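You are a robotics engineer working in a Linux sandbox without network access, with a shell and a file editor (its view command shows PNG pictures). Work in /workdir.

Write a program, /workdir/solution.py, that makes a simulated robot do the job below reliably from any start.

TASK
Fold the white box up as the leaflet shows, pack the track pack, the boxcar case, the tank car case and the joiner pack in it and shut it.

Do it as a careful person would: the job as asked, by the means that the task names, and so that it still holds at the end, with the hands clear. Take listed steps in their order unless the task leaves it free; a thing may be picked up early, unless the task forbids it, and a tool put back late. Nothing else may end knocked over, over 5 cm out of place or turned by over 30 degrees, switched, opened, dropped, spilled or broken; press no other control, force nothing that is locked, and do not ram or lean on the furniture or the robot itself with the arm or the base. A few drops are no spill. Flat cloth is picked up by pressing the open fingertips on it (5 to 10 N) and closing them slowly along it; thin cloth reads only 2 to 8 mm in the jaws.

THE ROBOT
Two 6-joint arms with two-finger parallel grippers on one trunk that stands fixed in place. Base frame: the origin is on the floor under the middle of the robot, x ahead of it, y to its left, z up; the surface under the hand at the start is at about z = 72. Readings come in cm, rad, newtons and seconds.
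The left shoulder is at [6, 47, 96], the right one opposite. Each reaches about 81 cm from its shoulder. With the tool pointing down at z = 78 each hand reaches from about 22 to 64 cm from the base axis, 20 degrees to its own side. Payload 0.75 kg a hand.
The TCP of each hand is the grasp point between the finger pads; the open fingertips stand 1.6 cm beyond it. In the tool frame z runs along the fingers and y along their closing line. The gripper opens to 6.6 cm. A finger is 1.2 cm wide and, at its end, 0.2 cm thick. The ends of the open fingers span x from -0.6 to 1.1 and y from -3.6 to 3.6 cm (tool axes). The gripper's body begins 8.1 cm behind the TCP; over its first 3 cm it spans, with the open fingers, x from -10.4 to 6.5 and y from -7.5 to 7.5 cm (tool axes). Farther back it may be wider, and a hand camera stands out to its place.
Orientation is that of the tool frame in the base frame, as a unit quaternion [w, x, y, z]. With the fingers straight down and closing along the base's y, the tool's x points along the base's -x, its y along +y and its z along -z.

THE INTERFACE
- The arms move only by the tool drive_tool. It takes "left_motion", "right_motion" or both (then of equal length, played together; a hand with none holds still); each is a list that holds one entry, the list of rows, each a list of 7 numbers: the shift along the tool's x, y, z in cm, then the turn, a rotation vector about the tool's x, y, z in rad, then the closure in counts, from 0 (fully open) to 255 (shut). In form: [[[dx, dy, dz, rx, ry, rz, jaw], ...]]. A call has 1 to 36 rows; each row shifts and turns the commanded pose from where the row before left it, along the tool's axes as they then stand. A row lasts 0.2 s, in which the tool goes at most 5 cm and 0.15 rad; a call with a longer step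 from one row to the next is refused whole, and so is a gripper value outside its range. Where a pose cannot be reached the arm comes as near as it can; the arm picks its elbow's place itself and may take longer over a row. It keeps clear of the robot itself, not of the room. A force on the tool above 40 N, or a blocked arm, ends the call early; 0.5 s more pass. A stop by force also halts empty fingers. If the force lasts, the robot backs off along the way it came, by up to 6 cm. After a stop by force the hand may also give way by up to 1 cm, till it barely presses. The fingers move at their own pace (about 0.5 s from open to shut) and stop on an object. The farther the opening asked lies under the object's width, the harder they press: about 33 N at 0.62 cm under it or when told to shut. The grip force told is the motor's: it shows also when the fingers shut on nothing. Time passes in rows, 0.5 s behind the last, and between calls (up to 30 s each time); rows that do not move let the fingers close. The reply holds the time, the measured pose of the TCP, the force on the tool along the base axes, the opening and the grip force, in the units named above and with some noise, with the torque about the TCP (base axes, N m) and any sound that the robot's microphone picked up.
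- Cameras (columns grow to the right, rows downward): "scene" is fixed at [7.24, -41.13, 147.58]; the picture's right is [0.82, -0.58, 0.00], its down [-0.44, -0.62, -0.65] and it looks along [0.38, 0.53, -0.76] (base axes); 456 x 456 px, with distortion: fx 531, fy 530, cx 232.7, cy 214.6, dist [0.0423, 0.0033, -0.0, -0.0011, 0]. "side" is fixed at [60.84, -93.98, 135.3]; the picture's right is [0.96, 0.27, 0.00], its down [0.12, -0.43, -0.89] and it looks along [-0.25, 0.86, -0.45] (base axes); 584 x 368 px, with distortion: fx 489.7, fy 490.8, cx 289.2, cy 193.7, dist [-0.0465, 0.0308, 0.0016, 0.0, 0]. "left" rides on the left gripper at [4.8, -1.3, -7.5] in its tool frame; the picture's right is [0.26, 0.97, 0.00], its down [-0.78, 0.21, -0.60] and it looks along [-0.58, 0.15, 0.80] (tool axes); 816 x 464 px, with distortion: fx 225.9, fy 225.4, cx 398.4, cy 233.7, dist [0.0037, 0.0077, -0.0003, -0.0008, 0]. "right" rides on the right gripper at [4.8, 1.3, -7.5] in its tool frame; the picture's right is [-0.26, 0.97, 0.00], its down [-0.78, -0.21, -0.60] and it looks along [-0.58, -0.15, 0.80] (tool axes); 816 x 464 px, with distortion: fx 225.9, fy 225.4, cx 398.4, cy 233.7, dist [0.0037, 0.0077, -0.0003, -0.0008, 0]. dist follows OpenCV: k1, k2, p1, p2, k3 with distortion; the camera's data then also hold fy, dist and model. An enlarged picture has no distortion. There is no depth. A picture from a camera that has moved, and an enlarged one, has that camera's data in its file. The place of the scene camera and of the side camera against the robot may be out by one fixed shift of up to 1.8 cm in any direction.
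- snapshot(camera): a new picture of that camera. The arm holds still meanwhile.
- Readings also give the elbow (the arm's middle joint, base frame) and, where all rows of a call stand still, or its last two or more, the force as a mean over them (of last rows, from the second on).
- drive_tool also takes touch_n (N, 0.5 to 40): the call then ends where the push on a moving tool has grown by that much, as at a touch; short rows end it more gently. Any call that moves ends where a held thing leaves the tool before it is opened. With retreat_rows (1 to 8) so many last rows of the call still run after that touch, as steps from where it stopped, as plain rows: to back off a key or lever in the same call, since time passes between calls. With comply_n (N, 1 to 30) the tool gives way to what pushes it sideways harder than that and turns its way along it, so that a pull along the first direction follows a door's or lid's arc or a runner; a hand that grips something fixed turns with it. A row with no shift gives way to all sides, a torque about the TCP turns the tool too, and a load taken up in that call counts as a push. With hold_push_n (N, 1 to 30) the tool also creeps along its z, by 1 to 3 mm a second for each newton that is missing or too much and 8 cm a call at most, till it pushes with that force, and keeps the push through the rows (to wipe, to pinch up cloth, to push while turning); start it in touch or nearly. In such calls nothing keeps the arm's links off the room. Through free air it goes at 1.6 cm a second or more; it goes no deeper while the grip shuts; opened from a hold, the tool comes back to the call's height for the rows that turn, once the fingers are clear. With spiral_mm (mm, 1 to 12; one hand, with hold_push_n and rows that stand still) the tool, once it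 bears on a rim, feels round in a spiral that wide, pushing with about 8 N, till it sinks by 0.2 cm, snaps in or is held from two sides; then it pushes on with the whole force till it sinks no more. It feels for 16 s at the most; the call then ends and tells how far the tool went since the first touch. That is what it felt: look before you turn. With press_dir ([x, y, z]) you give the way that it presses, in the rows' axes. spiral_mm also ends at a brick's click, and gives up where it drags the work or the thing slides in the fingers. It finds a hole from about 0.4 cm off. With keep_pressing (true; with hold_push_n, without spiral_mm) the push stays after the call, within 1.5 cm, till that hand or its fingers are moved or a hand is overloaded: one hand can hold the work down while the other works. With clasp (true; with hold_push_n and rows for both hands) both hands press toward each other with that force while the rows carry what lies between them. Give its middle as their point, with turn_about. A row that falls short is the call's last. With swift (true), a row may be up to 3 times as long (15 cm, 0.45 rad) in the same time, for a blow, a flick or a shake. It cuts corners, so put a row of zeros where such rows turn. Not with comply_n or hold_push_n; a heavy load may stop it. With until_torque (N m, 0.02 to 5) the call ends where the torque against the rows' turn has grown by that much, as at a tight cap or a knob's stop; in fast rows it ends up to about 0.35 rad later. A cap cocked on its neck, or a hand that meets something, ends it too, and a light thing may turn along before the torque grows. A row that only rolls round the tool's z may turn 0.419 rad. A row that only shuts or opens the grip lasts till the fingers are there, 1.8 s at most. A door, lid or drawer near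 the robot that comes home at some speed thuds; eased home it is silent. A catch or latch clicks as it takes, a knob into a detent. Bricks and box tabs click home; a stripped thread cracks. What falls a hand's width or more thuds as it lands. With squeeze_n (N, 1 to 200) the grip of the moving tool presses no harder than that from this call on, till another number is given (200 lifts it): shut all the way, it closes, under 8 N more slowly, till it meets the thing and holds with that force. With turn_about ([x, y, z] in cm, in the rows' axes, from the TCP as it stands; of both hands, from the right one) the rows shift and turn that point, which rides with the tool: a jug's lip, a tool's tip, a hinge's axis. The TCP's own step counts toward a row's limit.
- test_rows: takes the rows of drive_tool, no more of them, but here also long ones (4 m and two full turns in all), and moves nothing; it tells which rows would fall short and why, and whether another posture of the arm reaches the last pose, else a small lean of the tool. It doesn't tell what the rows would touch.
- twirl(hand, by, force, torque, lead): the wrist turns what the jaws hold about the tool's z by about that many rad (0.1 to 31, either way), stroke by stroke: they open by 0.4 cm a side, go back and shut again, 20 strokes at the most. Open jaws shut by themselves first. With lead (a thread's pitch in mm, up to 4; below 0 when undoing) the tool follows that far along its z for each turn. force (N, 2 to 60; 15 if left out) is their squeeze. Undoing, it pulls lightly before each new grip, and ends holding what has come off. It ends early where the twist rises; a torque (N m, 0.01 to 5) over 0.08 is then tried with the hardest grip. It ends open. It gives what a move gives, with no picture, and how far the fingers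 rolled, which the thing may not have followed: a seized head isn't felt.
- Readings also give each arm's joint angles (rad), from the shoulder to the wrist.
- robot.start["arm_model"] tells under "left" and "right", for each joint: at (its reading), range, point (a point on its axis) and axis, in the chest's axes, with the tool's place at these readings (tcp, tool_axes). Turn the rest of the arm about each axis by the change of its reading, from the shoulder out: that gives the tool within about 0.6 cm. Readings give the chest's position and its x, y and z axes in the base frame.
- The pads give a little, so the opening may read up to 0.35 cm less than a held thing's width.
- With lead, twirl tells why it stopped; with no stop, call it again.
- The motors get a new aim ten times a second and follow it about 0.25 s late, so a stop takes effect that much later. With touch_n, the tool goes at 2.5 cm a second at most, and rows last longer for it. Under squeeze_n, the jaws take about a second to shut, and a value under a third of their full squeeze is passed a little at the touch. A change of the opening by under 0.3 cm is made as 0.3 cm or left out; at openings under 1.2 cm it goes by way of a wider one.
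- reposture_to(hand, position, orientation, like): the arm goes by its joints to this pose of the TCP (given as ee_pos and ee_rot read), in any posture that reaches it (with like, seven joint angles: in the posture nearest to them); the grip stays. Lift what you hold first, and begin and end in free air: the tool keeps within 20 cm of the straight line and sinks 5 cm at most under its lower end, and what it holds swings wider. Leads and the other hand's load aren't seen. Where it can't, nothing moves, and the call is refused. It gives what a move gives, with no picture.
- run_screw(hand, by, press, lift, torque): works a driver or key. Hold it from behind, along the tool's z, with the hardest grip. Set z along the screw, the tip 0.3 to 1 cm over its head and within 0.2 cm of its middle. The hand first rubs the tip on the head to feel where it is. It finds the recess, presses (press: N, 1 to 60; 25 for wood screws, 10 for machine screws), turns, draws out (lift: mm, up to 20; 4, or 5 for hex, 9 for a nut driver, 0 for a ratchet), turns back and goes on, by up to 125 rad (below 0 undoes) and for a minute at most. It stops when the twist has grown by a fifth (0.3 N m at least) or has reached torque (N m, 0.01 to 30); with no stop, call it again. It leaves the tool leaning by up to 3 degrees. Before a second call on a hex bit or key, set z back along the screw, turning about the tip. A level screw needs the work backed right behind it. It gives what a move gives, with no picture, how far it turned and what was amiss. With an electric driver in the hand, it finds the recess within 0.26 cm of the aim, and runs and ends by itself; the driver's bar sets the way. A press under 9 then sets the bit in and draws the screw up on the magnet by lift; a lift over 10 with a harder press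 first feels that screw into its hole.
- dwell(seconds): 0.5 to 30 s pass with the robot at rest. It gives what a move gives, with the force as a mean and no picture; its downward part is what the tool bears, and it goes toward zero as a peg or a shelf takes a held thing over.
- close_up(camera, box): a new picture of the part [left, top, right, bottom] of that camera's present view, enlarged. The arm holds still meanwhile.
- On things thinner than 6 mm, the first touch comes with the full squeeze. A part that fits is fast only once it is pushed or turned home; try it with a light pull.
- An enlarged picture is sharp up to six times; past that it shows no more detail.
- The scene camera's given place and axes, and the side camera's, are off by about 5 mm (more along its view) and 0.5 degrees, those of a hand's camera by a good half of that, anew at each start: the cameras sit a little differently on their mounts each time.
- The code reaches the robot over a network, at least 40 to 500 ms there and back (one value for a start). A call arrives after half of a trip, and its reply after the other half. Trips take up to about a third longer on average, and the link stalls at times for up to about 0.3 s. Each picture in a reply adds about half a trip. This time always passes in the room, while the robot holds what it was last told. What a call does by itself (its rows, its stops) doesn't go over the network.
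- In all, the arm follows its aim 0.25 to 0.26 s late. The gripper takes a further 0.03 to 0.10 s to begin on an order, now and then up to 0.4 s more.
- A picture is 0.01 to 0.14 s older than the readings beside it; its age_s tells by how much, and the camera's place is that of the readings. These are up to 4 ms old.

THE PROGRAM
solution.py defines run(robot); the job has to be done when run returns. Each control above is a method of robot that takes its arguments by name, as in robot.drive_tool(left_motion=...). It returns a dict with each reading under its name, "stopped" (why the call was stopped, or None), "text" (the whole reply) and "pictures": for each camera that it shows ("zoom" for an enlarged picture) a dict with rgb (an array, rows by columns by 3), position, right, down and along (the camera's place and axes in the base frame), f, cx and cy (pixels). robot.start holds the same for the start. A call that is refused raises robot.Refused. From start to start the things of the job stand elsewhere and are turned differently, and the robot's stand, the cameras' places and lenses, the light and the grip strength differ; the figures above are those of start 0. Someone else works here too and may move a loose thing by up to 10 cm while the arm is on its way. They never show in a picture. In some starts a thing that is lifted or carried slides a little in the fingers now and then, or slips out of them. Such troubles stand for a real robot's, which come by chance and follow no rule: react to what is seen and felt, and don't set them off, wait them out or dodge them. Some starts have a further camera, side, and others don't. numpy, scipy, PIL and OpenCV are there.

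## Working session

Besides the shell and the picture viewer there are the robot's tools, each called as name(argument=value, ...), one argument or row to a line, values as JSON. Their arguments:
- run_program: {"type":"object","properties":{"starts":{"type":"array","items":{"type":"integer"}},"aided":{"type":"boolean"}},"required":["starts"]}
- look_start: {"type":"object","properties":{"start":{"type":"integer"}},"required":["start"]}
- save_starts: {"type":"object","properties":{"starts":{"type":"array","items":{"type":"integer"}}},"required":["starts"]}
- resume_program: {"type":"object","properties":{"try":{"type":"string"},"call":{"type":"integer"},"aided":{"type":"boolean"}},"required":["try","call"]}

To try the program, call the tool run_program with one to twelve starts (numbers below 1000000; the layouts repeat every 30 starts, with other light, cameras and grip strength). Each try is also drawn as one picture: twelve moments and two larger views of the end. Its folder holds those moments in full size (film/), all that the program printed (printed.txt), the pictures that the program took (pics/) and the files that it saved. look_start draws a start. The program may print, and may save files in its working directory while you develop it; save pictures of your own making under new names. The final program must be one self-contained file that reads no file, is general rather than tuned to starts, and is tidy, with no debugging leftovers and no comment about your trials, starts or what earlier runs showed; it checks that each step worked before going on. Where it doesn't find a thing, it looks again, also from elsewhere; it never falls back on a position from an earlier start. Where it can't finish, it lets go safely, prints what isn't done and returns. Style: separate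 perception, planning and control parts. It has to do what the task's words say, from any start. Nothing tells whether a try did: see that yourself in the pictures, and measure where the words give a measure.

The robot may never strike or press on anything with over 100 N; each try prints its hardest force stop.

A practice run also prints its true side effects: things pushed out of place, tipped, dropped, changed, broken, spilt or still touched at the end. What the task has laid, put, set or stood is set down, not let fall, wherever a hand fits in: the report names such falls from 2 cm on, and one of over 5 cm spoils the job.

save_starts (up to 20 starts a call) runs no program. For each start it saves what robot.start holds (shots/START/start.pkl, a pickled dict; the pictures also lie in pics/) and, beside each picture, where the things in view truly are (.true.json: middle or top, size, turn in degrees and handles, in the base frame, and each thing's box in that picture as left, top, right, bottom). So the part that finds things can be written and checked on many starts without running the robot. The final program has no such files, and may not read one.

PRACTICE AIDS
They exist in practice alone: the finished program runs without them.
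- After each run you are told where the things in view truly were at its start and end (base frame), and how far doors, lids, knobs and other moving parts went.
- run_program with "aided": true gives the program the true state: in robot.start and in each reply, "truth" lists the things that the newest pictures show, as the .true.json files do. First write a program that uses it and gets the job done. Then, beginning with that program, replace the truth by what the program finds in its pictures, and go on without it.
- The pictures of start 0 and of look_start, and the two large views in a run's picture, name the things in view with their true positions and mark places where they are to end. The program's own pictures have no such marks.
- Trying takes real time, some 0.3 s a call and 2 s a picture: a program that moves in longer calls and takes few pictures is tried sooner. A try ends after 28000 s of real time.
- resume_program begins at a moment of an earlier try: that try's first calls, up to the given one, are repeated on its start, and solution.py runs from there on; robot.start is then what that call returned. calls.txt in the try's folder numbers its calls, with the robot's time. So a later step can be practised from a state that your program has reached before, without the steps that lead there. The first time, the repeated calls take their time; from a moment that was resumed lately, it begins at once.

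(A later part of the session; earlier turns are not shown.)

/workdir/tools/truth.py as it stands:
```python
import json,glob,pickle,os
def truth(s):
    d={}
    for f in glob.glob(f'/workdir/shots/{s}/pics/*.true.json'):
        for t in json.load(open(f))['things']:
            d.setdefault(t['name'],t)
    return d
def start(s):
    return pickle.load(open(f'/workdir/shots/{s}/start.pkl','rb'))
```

View /workdir/pics/all_scene.png

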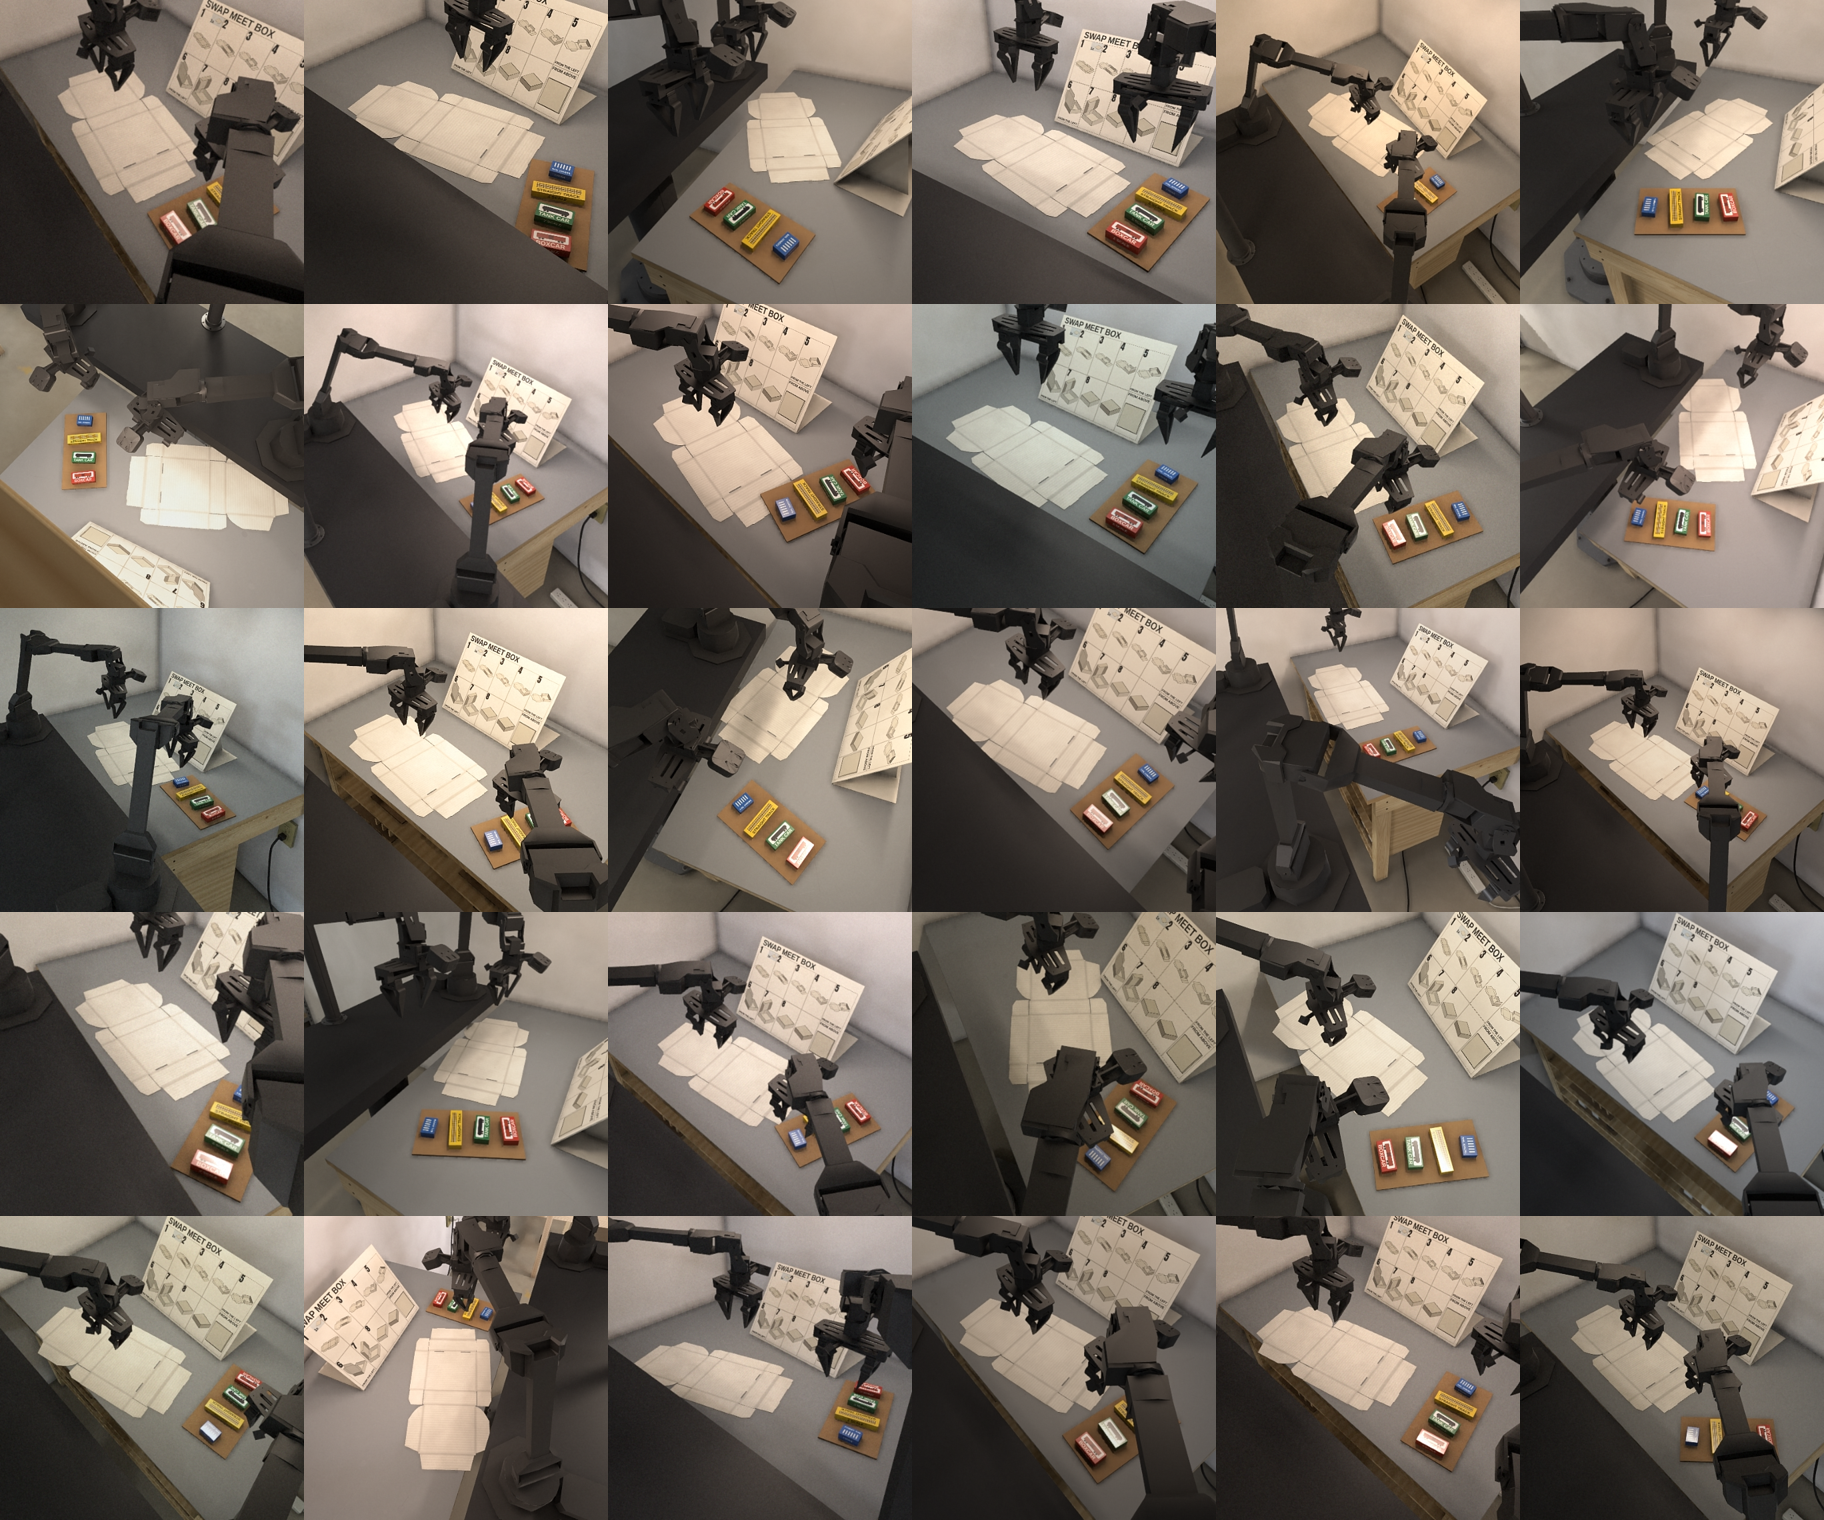

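```bash
cd /workdir; python3 -c "
import sys; sys.path.insert(0,'tools')
from truth import *
names=set()
for s in range(30):
    d=truth(s); st=start(s)
    names|=set(d)
    b=d['white box']; p=d.get('packing board',{})
    print(s,b['centre'],b['yaw'],'board',p.get('centre'),p.get('yaw'), len(d), d['white box front wall']['pivot'] if 'white box front wall' in d else None)
print(names)
"
```

```text
0 [40.9, 17.2, 72.1] -7.0 board [43.8, -13.5, 72.3] -96.0 16 [39.9, 8.8, 72.1]
1 [41.6, 10.6, 72.1] 13.0 board [35.5, -21.2, 72.3] -64.0 16 [43.5, 2.4, 72.1]
2 [40.1, 28.5, 72.1] 29.0 board [43.3, -8.0, 72.3] -104.0 16 [44.3, 21.1, 72.1]
3 [47.4, 24.8, 72.1] -11.0 board [44.0, -4.4, 72.3] -99.0 16 [45.7, 16.5, 72.1]
4 [47.0, 20.9, 72.1] 16.0 board [43.0, -11.8, 72.3] -85.0 16 [49.3, 12.7, 72.1]
5 [33.8, 22.3, 72.1] -21.0 board [41.3, -7.9, 72.3] 114.0 16 [30.8, 14.4, 72.1]
6 [32.6, 26.6, 72.1] 33.0 board [43.8, -8.7, 72.3] 130.0 16 [37.2, 19.5, 72.1]
7 [42.2, 20.7, 72.1] -16.0 board [43.3, -16.8, 72.3] 83.0 16 [39.9, 12.6, 72.1]
8 [41.2, 6.9, 72.1] -11.0 board [48.8, -17.7, 72.4] 70.0 16 [39.6, -1.4, 72.1]
9 [39.1, 21.7, 72.1] -8.0 board [42.5, -11.1, 72.3] -94.0 16 [38.0, 13.3, 72.1]
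10 [36.0, 9.5, 72.1] 1.0 board [48.8, -22.4, 72.3] -94.0 16 [36.2, 1.0, 72.1]
11 [37.3, 34.9, 72.1] 32.0 board [40.4, -2.9, 72.3] 115.0 16 [41.8, 27.8, 72.1]
12 [43.6, 21.5, 72.1] -7.0 board [49.3, -13.7, 72.3] -2.0 16 [42.6, 13.1, 72.1]
13 [48.8, 28.7, 72.1] -4.0 board [51.7, -9.3, 72.3] 68.0 16 [48.2, 20.2, 72.1]
14 [31.1, 34.9, 72.1] -16.0 board None None 16 [28.8, 26.8, 72.1]
15 [36.1, 13.2, 72.1] 12.0 board [39.0, -18.2, 72.3] -93.0 16 [37.8, 5.0, 72.1]
16 [47.1, 30.4, 72.1] -1.0 board None None 16 [46.9, 22.0, 72.1]
17 [48.5, 27.7, 72.1] 4.0 board [53.2, -8.3, 72.3] 7.0 16 [49.1, 19.3, 72.1]
18 [39.0, 25.4, 72.1] 4.0 board [37.3, -7.8, 72.3] -59.0 16 [39.5, 17.0, 72.1]
19 [32.1, 18.4, 72.1] 13.0 board None None 16 [34.1, 10.1, 72.1]
20 [50.6, 23.8, 72.1] 6.0 board [53.1, -7.5, 72.3] 70.0 16 [51.5, 15.4, 72.1]
21 [45.4, 22.8, 72.1] -23.0 board [48.8, -7.4, 72.3] 116.0 16 [42.1, 15.0, 72.1]
22 [48.7, 25.7, 72.1] 20.0 board None None 16 [51.7, 17.7, 72.1]
23 [48.2, 18.5, 72.1] -8.0 board [50.9, -15.1, 72.3] -93.0 16 [47.0, 10.2, 72.1]
24 [42.0, 7.1, 72.1] 14.0 board [54.4, -25.5, 72.3] 97.0 16 [44.0, -1.1, 72.1]
25 [37.4, 16.9, 72.1] 18.0 board [43.2, -12.9, 72.3] 86.0 16 [40.0, 8.9, 72.1]
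26 [40.8, 16.3, 72.1] 17.0 board [54.6, -23.1, 72.3] 105.0 16 [43.3, 8.2, 72.1]
27 [42.8, 18.1, 72.1] 13.0 board [41.7, -11.8, 72.3] -95.0 16 [44.8, 9.9, 72.1]
28 [42.2, 14.6, 72.1] 12.0 board [47.1, -19.9, 72.3] -80.0 16 [44.0, 6.4, 72.1]
29 [42.8, 32.2, 72.1] 0.0 board [42.1, -6.6, 72.3] 47.0 16 [42.8, 23.7, 72.1]
{'joiner pack', 'white box left side', 'white box front wall', 'white box', 'white box back wall', 'white box left back ear', 'tank car case', 'track pack', 'white box lid', 'swap meet box leaflet', 'white box right lid wing', 'white box right side', 'white box left lid wing', 'boxcar case', 'packing board', 'white box right back ear', 'white box inner wall', 'white box wall top', 'white box left front ear', 'white box right front ear', 'white box inside'}
```

```bash
cd /workdir; python3 -c "
import sys; sys.path.insert(0,'tools')
from truth import *
import numpy as np
from collections import defaultdict
acc=defaultdict(list)
for s in range(30):
    d=truth(s)
    b=d['white box']; c=np.array(b['centre']); 
    a=np.radians(b['yaw'])
    R=np.array([[np.cos(a),-np.sin(a),0],[np.sin(a),np.cos(a),0],[0,0,1]])
    for k,v in d.items():
        if k.startswith('white box ') or 'leaf' in k:
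            for key in ('centre','pivot','top'):
                if key in v: acc[k,key].append(R.T@(np.array(v[key])-c))
            if 'axis' in v: acc[k,'axis'].append(R.T@np.array(v['axis']))
            if 'handles' in v: 
                for i,h in enumerate(v['handles']): acc[k,'h%d'%i].append(R.T@(np.array(h)-c))
            if 'shut_open' in v: acc[k,'so'].append(v['shut_open']+[v['now']])
        if 'leaf' in k: print(s,v)
for k in sorted(acc): print(k,len(acc[k]),np.round(np.mean(acc[k],0),2),np.round(np.std(acc[k],0),2))
"
cat > solution.py <<'E'
import numpy as np
def run(robot):
    s=robot.start
    print(s.get('truth'))
    r=robot.close_up(camera='left',box=[180,240,450,440])
    r=robot.close_up(camera='scene',box=[260,0,456,196])
    r=robot.snapshot(camera='scene')
    print(r.keys(), r['text'])
E
```

```text
11 {'name': 'swap meet box leaflet', 'centre': [67.1, 40.5, 85.3], 'size': [42.0, 19.3, 26.5], 'yaw': -87.0, 'tilt': 0, 'foot_top_z': [72.0, 98.5], 'box': [296, 89, 462, 243]}
14 {'name': 'swap meet box leaflet', 'centre': [65.4, 37.9, 85.3], 'size': [42.0, 19.3, 26.5], 'yaw': -87.0, 'tilt': 0, 'foot_top_z': [72.0, 98.5], 'box': [255, 74, 429, 238]}
('swap meet box leaflet', 'centre') 2 [30.19  0.65 13.2 ] [ 1.95 11.69  0.  ]
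('white box back wall', 'axis') 30 [1. 0. 0.] [0.   0.01 0.  ]
('white box back wall', 'centre') 30 [ 0.   11.08  0.  ] [0.06 0.04 0.  ]
('white box back wall', 'pivot') 30 [0.01 8.47 0.  ] [0.06 0.04 0.  ]
('white box back wall', 'so') 30 [90.  0.  0.] [0. 0. 0.]
('white box front wall', 'axis') 30 [-1. -0.  0.] [0.   0.01 0.  ]
('white box front wall', 'centre') 30 [  0.02 -11.06   0.  ] [0.06 0.04 0.  ]
('white box front wall', 'pivot') 30 [ 0.01 -8.45  0.  ] [0.05 0.04 0.  ]
('white box front wall', 'so') 30 [90.  0. -0.] [0.   0.   0.02]
('white box inner wall', 'axis') 29 [-1. -0.  0.] [0.   0.01 0.  ]
('white box inner wall', 'centre') 29 [  0.02 -16.7    0.  ] [0.08 0.04 0.  ]
('white box inner wall', 'h0') 29 [  0.03 -18.48   0.  ] [0.09 0.04 0.  ]
('white box inner wall', 'pivot') 29 [  0.03 -14.13   0.  ] [0.06 0.04 0.  ]
('white box inner wall', 'so') 29 [90.  0.  0.] [0. 0. 0.]
('white box inside', 'top') 30 [0.01 0.12 0.1 ] [0.03 0.04 0.  ]
('white box left back ear', 'axis') 27 [1. 0. 0.] [0.   0.01 0.  ]
('white box left back ear', 'centre') 27 [-11.66  11.     0.  ] [0.07 0.07 0.  ]
('white box left back ear', 'h0') 27 [-10.61  13.13   0.  ] [0.07 0.06 0.  ]
('white box left back ear', 'pivot') 27 [-11.74   8.22   0.  ] [0.06 0.07 0.  ]
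('white box left back ear', 'so') 27 [90.  0.  0.] [0. 0. 0.]
('white box left front ear', 'axis') 30 [-1. -0.  0.] [0.   0.01 0.  ]
('white box left front ear', 'centre') 30 [-11.65 -11.15   0.  ] [0.07 0.07 0.  ]
('white box left front ear', 'h0') 30 [-10.6  -13.41   0.  ] [0.07 0.07 0.  ]
('white box left front ear', 'pivot') 30 [-11.74  -8.21   0.  ] [0.05 0.07 0.  ]
('white box left front ear', 'so') 30 [90.  0.  0.] [0. 0. 0.]
('white box left lid wing', 'axis') 5 [-0.  1.  0.] [0.01 0.   0.  ]
('white box left lid wing', 'centre') 5 [-10.85  22.1    0.  ] [0.11 0.08 0.  ]
('white box left lid wing', 'h0') 5 [-12.51  23.36   0.  ] [0.12 0.09 0.  ]
('white box left lid wing', 'pivot') 5 [-8.79 21.8   0.  ] [0.1  0.08 0.  ]
('white box left lid wing', 'so') 5 [90.  0.  0.] [0. 0. 0.]
('white box left side', 'axis') 29 [-0.  1.  0.] [0.01 0.   0.  ]
('white box left side', 'centre') 29 [-11.71   0.     0.  ] [0.04 0.07 0.  ]
('white box left side', 'pivot') 29 [-9.09  0.02  0.  ] [0.04 0.07 0.  ]
('white box left side', 'so') 29 [90.  0.  0.] [0. 0. 0.]
('white box lid', 'axis') 2 [1. 0. 0.] [0. 0. 0.]
('white box lid', 'centre') 2 [-2.000e-02  2.179e+01  0.000e+00] [0.14 0.02 0.  ]
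('white box lid', 'pivot') 2 [-0.04 13.69  0.  ] [0.1  0.02 0.  ]
('white box lid', 'so') 2 [90.  0.  0.] [0. 0. 0.]
('white box right back ear', 'axis') 6 [1. 0. 0.] [0. 0. 0.]
('white box right back ear', 'centre') 6 [11.65 11.05  0.  ] [0.05 0.04 0.  ]
('white box right back ear', 'h0') 6 [11.22 13.17  0.  ] [0.06 0.04 0.  ]
('white box right back ear', 'pivot') 6 [11.75  8.27  0.  ] [0.06 0.06 0.  ]
('white box right back ear', 'so') 6 [90.  0.  0.] [0. 0. 0.]
('white box right front ear', 'axis') 24 [-1.  0.  0.] [0.   0.01 0.  ]
('white box right front ear', 'centre') 24 [ 11.68 -11.16   0.  ] [0.06 0.06 0.  ]
('white box right front ear', 'h0') 24 [ 11.27 -13.43   0.  ] [0.06 0.05 0.  ]
('white box right front ear', 'pivot') 24 [11.77 -8.22  0.  ] [0.05 0.07 0.  ]
('white box right front ear', 'so') 24 [90.  0.  0.] [0. 0. 0.]
('white box right lid wing', 'axis') 1 [-0. -1.  0.] [0. 0. 0.]
('white box right lid wing', 'centre') 1 [10.92 22.09  0.  ] [0. 0. 0.]
('white box right lid wing', 'h0') 1 [12.59 23.32  0.  ] [0. 0. 0.]
('white box right lid wing', 'pivot') 1 [ 8.82 21.76  0.  ] [0. 0. 0.]
('white box right lid wing', 'so') 1 [90.  0.  0.] [0. 0. 0.]
('white box right side', 'axis') 30 [ 0. -1.  0.] [0.01 0.   0.  ]
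('white box right side', 'centre') 30 [11.73  0.02  0.  ] [0.03 0.07 0.  ]
('white box right side', 'pivot') 30 [9.11 0.01 0.  ] [0.03 0.06 0.  ]
('white box right side', 'so') 30 [90.  0.  0.] [0. 0. 0.]
('white box wall top', 'axis') 29 [-1. -0.  0.] [0.   0.01 0.  ]
('white box wall top', 'centre') 29 [  0.03 -13.9    0.  ] [0.08 0.04 0.  ]
('white box wall top', 'pivot') 29 [  0.03 -13.65   0.  ] [0.07 0.04 0.  ]
('white box wall top', 'so') 29 [90.  0.  0.] [0. 0. 0.]
```

run_program(
  starts=[0],
  aided=true,
)

```text
start 0: the program ran to its end; ended at 1 s after 3 calls; force stops 0; side effects: none; picture: runs/003_start0/film.png
truly, at the start (base frame, cm): white box middle [40.9, 17.2, 72.1], turned -7.0 degrees; track pack middle [47.3, -13.9, 73.5], turned -94.0 degrees; white box inside top [40.9, 17.3, 72.2], turned -7.0 degrees; boxcar case middle [33.3, -12.4, 73.6], turned -93.0 degrees; tank car case middle [40.3, -13.2, 73.6], turned -100.0 degrees; joiner pack middle [54.2, -14.7, 73.6], turned -102.0 degrees; packing board middle [43.8, -13.5, 72.3], turned -96.0 degrees; white box left front ear middle [27.9, 7.5, 72.1], turned to -0.0 degrees (shut 90.0, open 0.0); white box left side middle [29.2, 18.6, 72.1], turned to 0.0 degrees (shut 90.0, open 0.0); white box front wall middle [39.5, 6.2, 72.1], turned to -0.0 degrees (shut 90.0, open 0.0); white box wall top middle [39.2, 3.3, 72.1], turned to -0.0 degrees (shut 90.0, open 0.0); white box inner wall middle [38.9, 0.6, 72.1], turned to -0.0 degrees (shut 90.0, open 0.0); white box left back ear middle [30.6, 29.5, 72.1], turned to 0.0 degrees (shut 90.0, open 0.0); white box back wall middle [42.2, 28.1, 72.1], turned to -0.0 degrees (shut 90.0, open 0.0); white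 box right front ear middle [51.1, 4.7, 72.1], turned to -0.0 degrees (shut 90.0, open 0.0); white box right side middle [52.5, 15.8, 72.1], turned to 0.0 degrees (shut 90.0, open 0.0)
truly, at the end (base frame, cm): white box middle [40.9, 17.2, 72.1], turned -7.0 degrees; track pack middle [47.3, -13.9, 73.5], turned -94.0 degrees; white box inside top [40.9, 17.3, 72.2], turned -7.0 degrees; boxcar case middle [33.3, -12.4, 73.6], turned -93.0 degrees; tank car case middle [40.3, -13.2, 73.6], turned -100.0 degrees; joiner pack middle [54.2, -14.7, 73.6], turned -102.0 degrees; packing board middle [43.8, -13.5, 72.3], turned -96.0 degrees; white box left front ear middle [27.9, 7.5, 72.1], turned to -0.0 degrees (shut 90.0, open 0.0); white box left side middle [29.2, 18.6, 72.1], turned to 0.0 degrees (shut 90.0, open 0.0); white box front wall middle [39.5, 6.2, 72.1], turned to -0.0 degrees (shut 90.0, open 0.0); white box wall top middle [39.2, 3.3, 72.1], turned to -0.0 degrees (shut 90.0, open 0.0); white box inner wall middle [38.9, 0.6, 72.1], turned to -0.0 degrees (shut 90.0, open 0.0); white box left back ear middle [30.6, 29.5, 72.1], turned to 0.0 degrees (shut 90.0, open 0.0); white box back wall middle [42.2, 28.1, 72.1], turned to -0.0 degrees (shut 90.0, open 0.0); white box right front ear middle [51.1, 4.7, 72.1], turned to -0.0 degrees (shut 90.0, open 0.0); white box right side middle [52.5, 15.8, 72.1], turned to 0.0 degrees (shut 90.0, open 0.0)
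truly, parts that move: white box left front ear turns from 90 (shut) to 0 (open) degrees: -0 at the start, -0 to -0 on the way, -0 at the end; white box left side turns from 90 (shut) to 0 (open) degrees: 0 at the start, 0 to 0 on the way, 0 at the end; white box front wall turns from 90 (shut) to 0 (open) degrees: -0 at the start, -0 to -0 on the way, -0 at the end; white box wall top turns from 90 (shut) to 0 (open) degrees: -0 at the start, -0 to -0 on the way, -0 at the end; white box inner wall turns from 90 (shut) to 0 (open) degrees: -0 at the start, -0 to -0 on the way, -0 at the end; white box left back ear turns from 90 (shut) to 0 (open) degrees: 0 at the start, 0 to 0 on the way, 0 at the end; white box back wall turns from 90 (shut) to 0 (open) degrees: -0 at the start, -0 to -0 on the way, -0 at the end; white box right front ear turns from 90 (shut) to 0 (open) degrees: -0 at the start, -0 to -0 on the way, -0 at the end
.5, 3.2, 1.8], 'yaw': -94.0, 'tilt': 0, 'foot_top_z': [72.6, 74.4]}, {'name': 'white box inside', 'top': [40.9, 17.3, 72.2], 'size': [15.6, 13.6], 'yaw': -7.0}, {'name': 'boxcar case', 'centre': [33.3, -12.4, 73.6], 'size': [7.8, 3.8, 2.1], 'yaw': -93.0, 'tilt': 0, 'foot_top_z': [72.6, 74.7]}, {'name': 'tank car case', 'centre': [40.3, -13.2, 73.6], 'size': [7.8, 3.8, 2.1], 'yaw': -100.0, 'tilt': 0, 'foot_top_z': [72.6, 74.7]}, {'name': 'joiner pack', 'centre': [54.2, -14.7, 73.6], 'size': [5.2, 3.6, 2.0], 'yaw': -102.0, 'tilt': 0, 'foot_top_z': [72.6, 74.6]}, {'name': 'packing board', 'centre': [43.8, -13.5, 72.3], 'size': [15.0, 28.0, 0.6], 'yaw': -96.0, 'tilt': 0, 'foot_top_z': [72.0, 72.6]}, {'name': 'white box left front ear', 'centre': [27.9, 7.5, 72.1], 'handles': [[28.7, 5.1, 72.1]], 'moves': 'turns', 'axis': [-0.99, 0.12, 0.0], 'pivot':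 [28.2, 10.4, 72.1], 'now': -0.0, 'shut_open': [90.0, 0.0]}, {'name': 'white box left side', 'centre': [29.2, 18.6, 72.1], 'moves': 'turns', 'axis': [0.12, 0.99, 0.0], 'pivot': [31.8, 18.2, 72.1], 'now': 0.0, 'shut_open': [90.0, 0.0]}, {'name': 'white box front wall', 'centre': [39.5, 6.2, 72.1], 'moves': 'turns', 'axis': [-0.99, 0.12, 0.0], 'pivot': [39.9, 8.8, 72.1], 'now': -0.0, 'shut_open': [90.0, 0.0]}, {'name': 'white box wall top', 'centre': [39.2, 3.3, 72.1], 'moves': 'turns', 'axis': [-0.99, 0.12, 0.0], 'pivot': [39.2, 3.6, 72.1], 'now': -0.0, 'shut_open': [90.0, 0.0]}, {'name': 'white box inner wall', 'centre': [38.9, 0.6, 72.1], 'handles': [[38.7, -1.2, 72.1]], 'moves': 'turns', 'axis': [-0.99, 0.12, 0.0], 'pivot': [39.2, 3.1, 72.1], 'now': -0.0, 'shut_open': [90.0, 0.0]}, {'name': 'white box left back ear', 'centre': [30.6, 29.5, 72.1], 'handles': [[31.9, 31.4, 72.1]], 'moves': 'turns', 'axis': [0.99, -0.12, 0.0], 'pivot': [30.2, 26.7, 72.1], 'now': 0.0, 'shut_open': [90.0, 0.0]}, {'name': 'white box back wall', 'centre': [42.2, 28.1, 72.1], 'moves': 'turns', 'axis': [0.99, -0.12, 0.0], 'pivot': [41.9, 25.6, 72.1], 'now': -0.0, 'shut_open': [90.0, 0.0]}, {'name': 'white box right front ear', 'centre': [51.1, 4.7, 72.1], 'handles': [[50.4, 2.5, 72.1]], 'moves': 'turns', 'axis': [-0.99, 0.12, 0.0], 'pivot': [51.5, 7.6, 72.1], 'now': -0.0, 'shut_open': [90.0, 0.0]}, {'name': 'white box right side', 'centre': [52.5, 15.8, 72.1], 'moves': 'turns', 'axis': [-0.12, -0.99, 0.0], 'pivot': [49.9, 16.1, 72.1], 'now': 0.0, 'shut_open': [90.0, 0.0]}]
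dict_keys(['stopped', 'text', 'taken', 'truth', 'pictures']) taken
```

```bash
cd /workdir; ls -R runs/003_start0; cat runs/003_start0/calls.txt; cat runs/003_start0/pics/*zoom*.json
```

```text
runs/003_start0:
calls.txt
film
film.png
pics
printed.txt
solution.py

runs/003_start0/film:
00_0s.png
01_0s.png
02_0s.png
03_1s.png
04_1s.png
05_1s.png
06_1s.png
07_1s.png
08_1s.png
09_1s.png
10_1s.png
11_1s.png

runs/003_start0/pics:
000_left.json
000_left.png
000_right.json
000_right.png
000_scene.json
000_scene.png
000_side.json
000_side.png
001_zoom.json
001_zoom.png
002_zoom.json
002_zoom.png
003_scene.json
003_scene.png
1 0.1 s close_up
2 0.3 s close_up
3 0.6 s snapshot
{"position": [28.51, 10.38, 109.4], "right": [-0.25, 0.968, 0.0203], "down": [0.7847, 0.1904, 0.5899], "along": [0.5672, 0.1633, -0.8072], "f": 521.6, "cx": 597.5, "cy": -14.6, "age_s": 0.029}{"position": [7.24, -41.13, 147.58], "right": [0.8179, -0.5754, 0.0], "down": [-0.4357, -0.6193, -0.6532], "along": [0.3759, 0.5342, -0.7572], "f": 1241.5, "cx": -63.4, "cy": 499.2, "age_s": 0.029}
```

View /workdir/runs/003_start0/film.png

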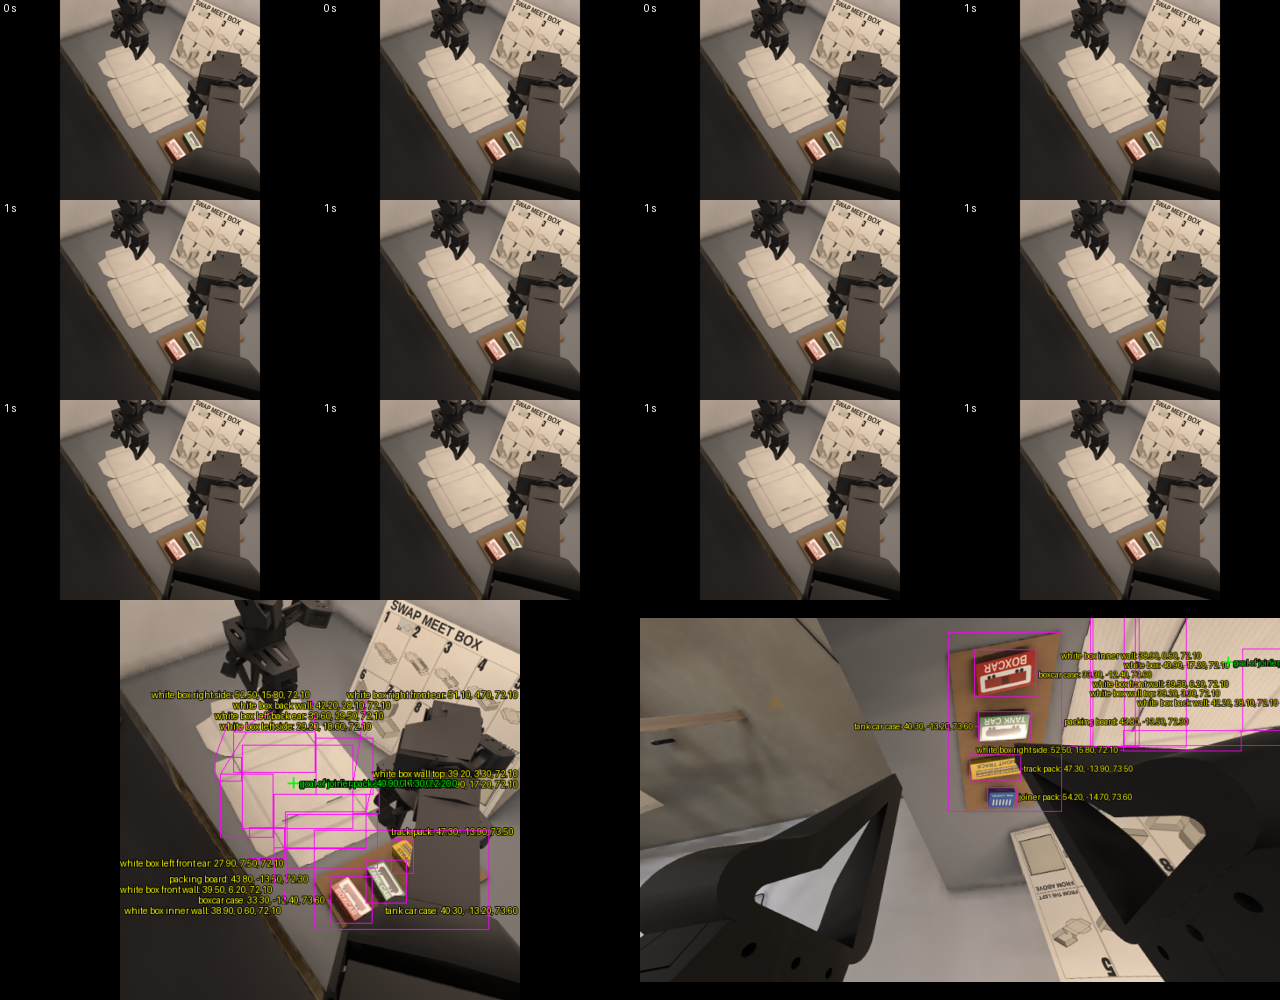

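```bash
cd /workdir; cat > solution.py <<'E'
import numpy as np
def run(robot):
    for b in ([200,30,320,150],[280,50,400,170],[190,110,310,230],[280,130,400,250],[330,80,450,200]):
        r=robot.close_up(camera='scene',box=b)
E
python3 -c "
from PIL import Image
Image.open('shots/15/pics/000_scene.png').resize((912,912)).save('pics/t.png')"
```

```text
(no output)
```

View /workdir/pics/t.png

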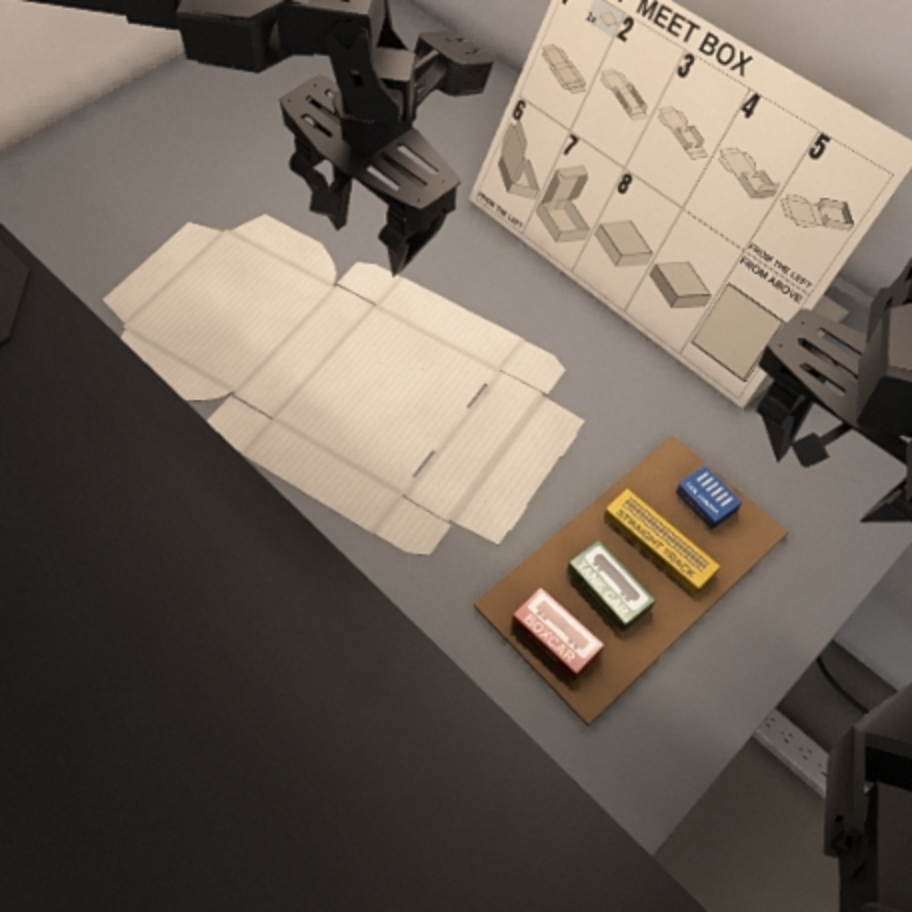

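```bash
cd /workdir; cat > solution.py <<'E'
import numpy as np
def run(robot):
    for c in ([290,25],[313,47],[343,66],[375,86],[408,106],[260,80],[281,101],[312,121],[340,142],[372,160]):
        r=robot.close_up(camera='scene',box=[c[0]-25,max(0,c[1]-25),c[0]+25,c[1]+25])
E
```

```text
(no output)
```

run_program(
  starts=[15],
)

```text
start 15: the program ran to its end; ended at 1 s after 10 calls; force stops 0; side effects: none; picture: runs/004_start15/film.png
truly, at the start (base frame, cm): white box middle [36.1, 13.2, 72.1], turned 12.0 degrees; track pack middle [42.5, -18.4, 73.5], turned -91.0 degrees; white box inside top [36.1, 13.4, 72.2], turned 12.0 degrees; boxcar case middle [28.5, -17.6, 73.6], turned -90.0 degrees; tank car case middle [35.5, -18.0, 73.6], turned -97.0 degrees; joiner pack middle [49.4, -18.8, 73.6], turned -99.0 degrees; packing board middle [39.0, -18.2, 72.3], turned -93.0 degrees; white box front wall middle [38.4, 2.4, 72.1], turned to -0.0 degrees (shut 90.0, open 0.0); white box left side middle [24.6, 10.9, 72.1], turned to -0.0 degrees (shut 90.0, open 0.0); white box wall top middle [38.9, -0.4, 72.1], turned to -0.0 degrees (shut 90.0, open 0.0); white box left front ear middle [26.9, 0.0, 72.1], turned to -0.0 degrees (shut 90.0, open 0.0); white box back wall middle [33.8, 24.1, 72.1], turned to -0.0 degrees (shut 90.0, open 0.0); white box right side middle [47.6, 15.6, 72.1], turned to -0.0 degrees (shut 90.0, open 0.0); white box inner wall middle [39.5, -3.1, 72.1], turned to 0.0 degrees (shut 90.0, open 0.0); white box left back ear middle [22.4, 21.6, 72.1], turned to 0.0 degrees (shut 90.0, open 0.0); white box right front ear middle [49.8, 4.7, 72.1], turned to -0.0 degrees (shut 90.0, open 0.0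)
truly, at the end (base frame, cm): white box middle [36.1, 13.2, 72.1], turned 12.0 degrees; track pack middle [42.5, -18.4, 73.5], turned -91.0 degrees; white box inside top [36.1, 13.4, 72.2], turned 12.0 degrees; boxcar case middle [28.5, -17.6, 73.6], turned -90.0 degrees; tank car case middle [35.5, -18.0, 73.6], turned -97.0 degrees; joiner pack middle [49.4, -18.8, 73.6], turned -99.0 degrees; packing board middle [39.0, -18.2, 72.3], turned -93.0 degrees; white box front wall middle [38.4, 2.4, 72.1], turned to -0.0 degrees (shut 90.0, open 0.0); white box left side middle [24.6, 10.9, 72.1], turned to -0.0 degrees (shut 90.0, open 0.0); white box wall top middle [38.9, -0.4, 72.1], turned to -0.0 degrees (shut 90.0, open 0.0); white box left front ear middle [26.9, 0.0, 72.1], turned to -0.0 degrees (shut 90.0, open 0.0); white box back wall middle [33.8, 24.1, 72.1], turned to -0.0 degrees (shut 90.0, open 0.0); white box right side middle [47.6, 15.6, 72.1], turned to -0.0 degrees (shut 90.0, open 0.0); white box inner wall middle [39.5, -3.1, 72.1], turned to 0.0 degrees (shut 90.0, open 0.0); white box left back ear middle [22.4, 21.6, 72.1], turned to 0.0 degrees (shut 90.0, open 0.0); white box right front ear middle [49.8, 4.7, 72.1], turned to -0.0 degrees (shut 90.0, open 0.0)
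truly, parts that move: white box front wall turns from 90 (shut) to 0 (open) degrees: -0 at the start, -0 to -0 on the way, -0 at the end; white box left side turns from 90 (shut) to 0 (open) degrees: -0 at the start, -0 to -0 on the way, -0 at the end; white box wall top turns from 90 (shut) to 0 (open) degrees: -0 at the start, -0 to -0 on the way, -0 at the end; white box left front ear turns from 90 (shut) to 0 (open) degrees: -0 at the start, -0 to -0 on the way, -0 at the end; white box back wall turns from 90 (shut) to 0 (open) degrees: -0 at the start, -0 to -0 on the way, -0 at the end; white box right side turns from 90 (shut) to 0 (open) degrees: -0 at the start, -0 to -0 on the way, -0 at the end; white box inner wall turns from 90 (shut) to 0 (open) degrees: 0 at the start, 0 to 0 on the way, 0 at the end; white box left back ear turns from 90 (shut) to 0 (open) degrees: 0 at the start, 0 to 0 on the way, 0 at the end
```

```bash
cd /workdir; cat > tools/mont.py <<'E'
import sys,glob
from PIL import Image, ImageDraw
def mont(files,out,cols=4,w=450,label=True):
    ims=[Image.open(f).convert('RGB') for f in files]
    ims=[i.resize((w,int(i.height*w/i.width)),Image.LANCZOS) for i in ims]
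    rows=(len(ims)+cols-1)//cols
    hs=[max(i.height for i in ims[r*cols:(r+1)*cols]) for r in range(rows)]
    W=Image.new('RGB',(w*cols,sum(hs)))
    for k,(i,f) in enumerate(zip(ims,files)):
        x,y=(k%cols)*w,sum(hs[:k//cols])
        W.paste(i,(x,y))
        if label: ImageDraw.Draw(W).text((x+3,y+3),f.split('/')[-1][:-4],fill=(255,255,0))
    W.save(out)
if __name__=='__main__':
    mont(sys.argv[4:],sys.argv[1],int(sys.argv[2]),int(sys.argv[3]))
E
python3 tools/mont.py pics/t.png 4 450 runs/004_start15/pics/*zoom.png
```

```text
(no output)
```

View /workdir/pics/t.png

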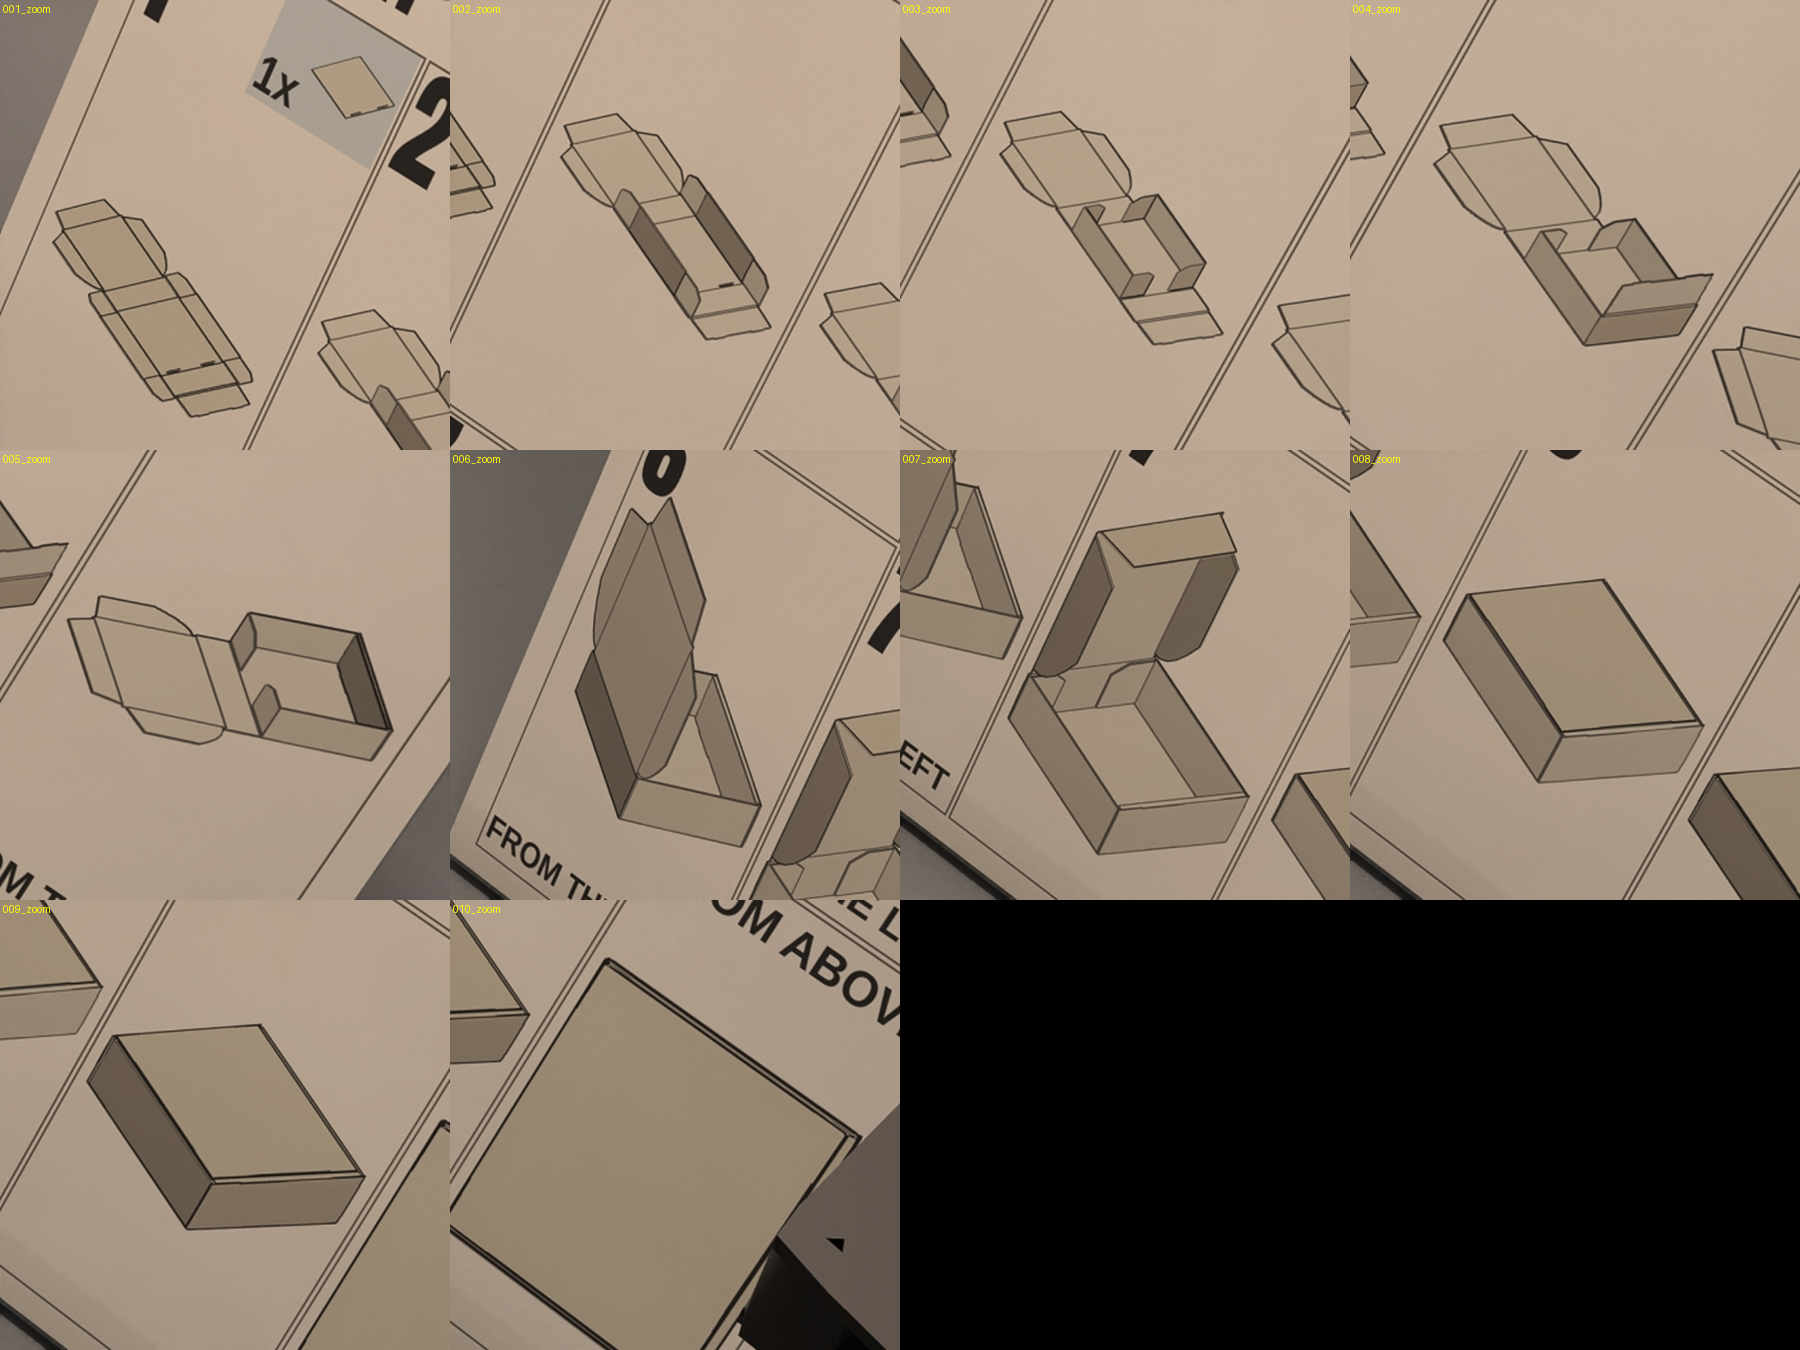

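```bash
cd /workdir
cat > solution.py <<'E'
import numpy as np, time
from scipy.spatial.transform import Rotation as Rot
def pose(r,h):
    q=r[h+'_ee_rot']; return np.array(r[h+'_ee_pos']),Rot.from_quat([q[1],q[2],q[3],q[0]]).as_matrix()
def show(r,tag):
    print(tag,r['t'],r['left_ee_pos'],r['left_ee_rot'],r['left_force'],r['left_grip_width'],r['stopped'],list(r.get('pictures',{})))
def run(robot):
    r=robot.start; show(r,'start')
    for i in range(3):
        r=robot.drive_tool(left_motion=[[[0,0,0,0,0,0,0]]]); show(r,'zero')
    print(r['text']); print(r.keys())
    for d in ([0,0,5],[0,0,-5],[0,0,-0.3],[0,0,-0.3],[0,0,-0.3],[0,0,0.3],[0,0,0.3],[0,0,0.3],[0.3,0,0],[0.3,0,0],[0.3,0,0],[-0.3,0,0],[-0.3,0,0],[-0.3,0,0]):
        r=robot.drive_tool(left_motion=[[d+[0,0,0,0]]]); show(r,str(d))
    for j in (100,200,240,255):
        r=robot.drive_tool(left_motion=[[[0,0,0,0,0,0,j]]*3]); show(r,str(j))
    r=robot.snapshot(camera='left')
    r=robot.test_rows(left_motion=[[[-60,0,0,0,0,0,0]]]); print(r)
    r=robot.dwell(seconds=1); print(r['text'])
E
```

```text
(no output)
```

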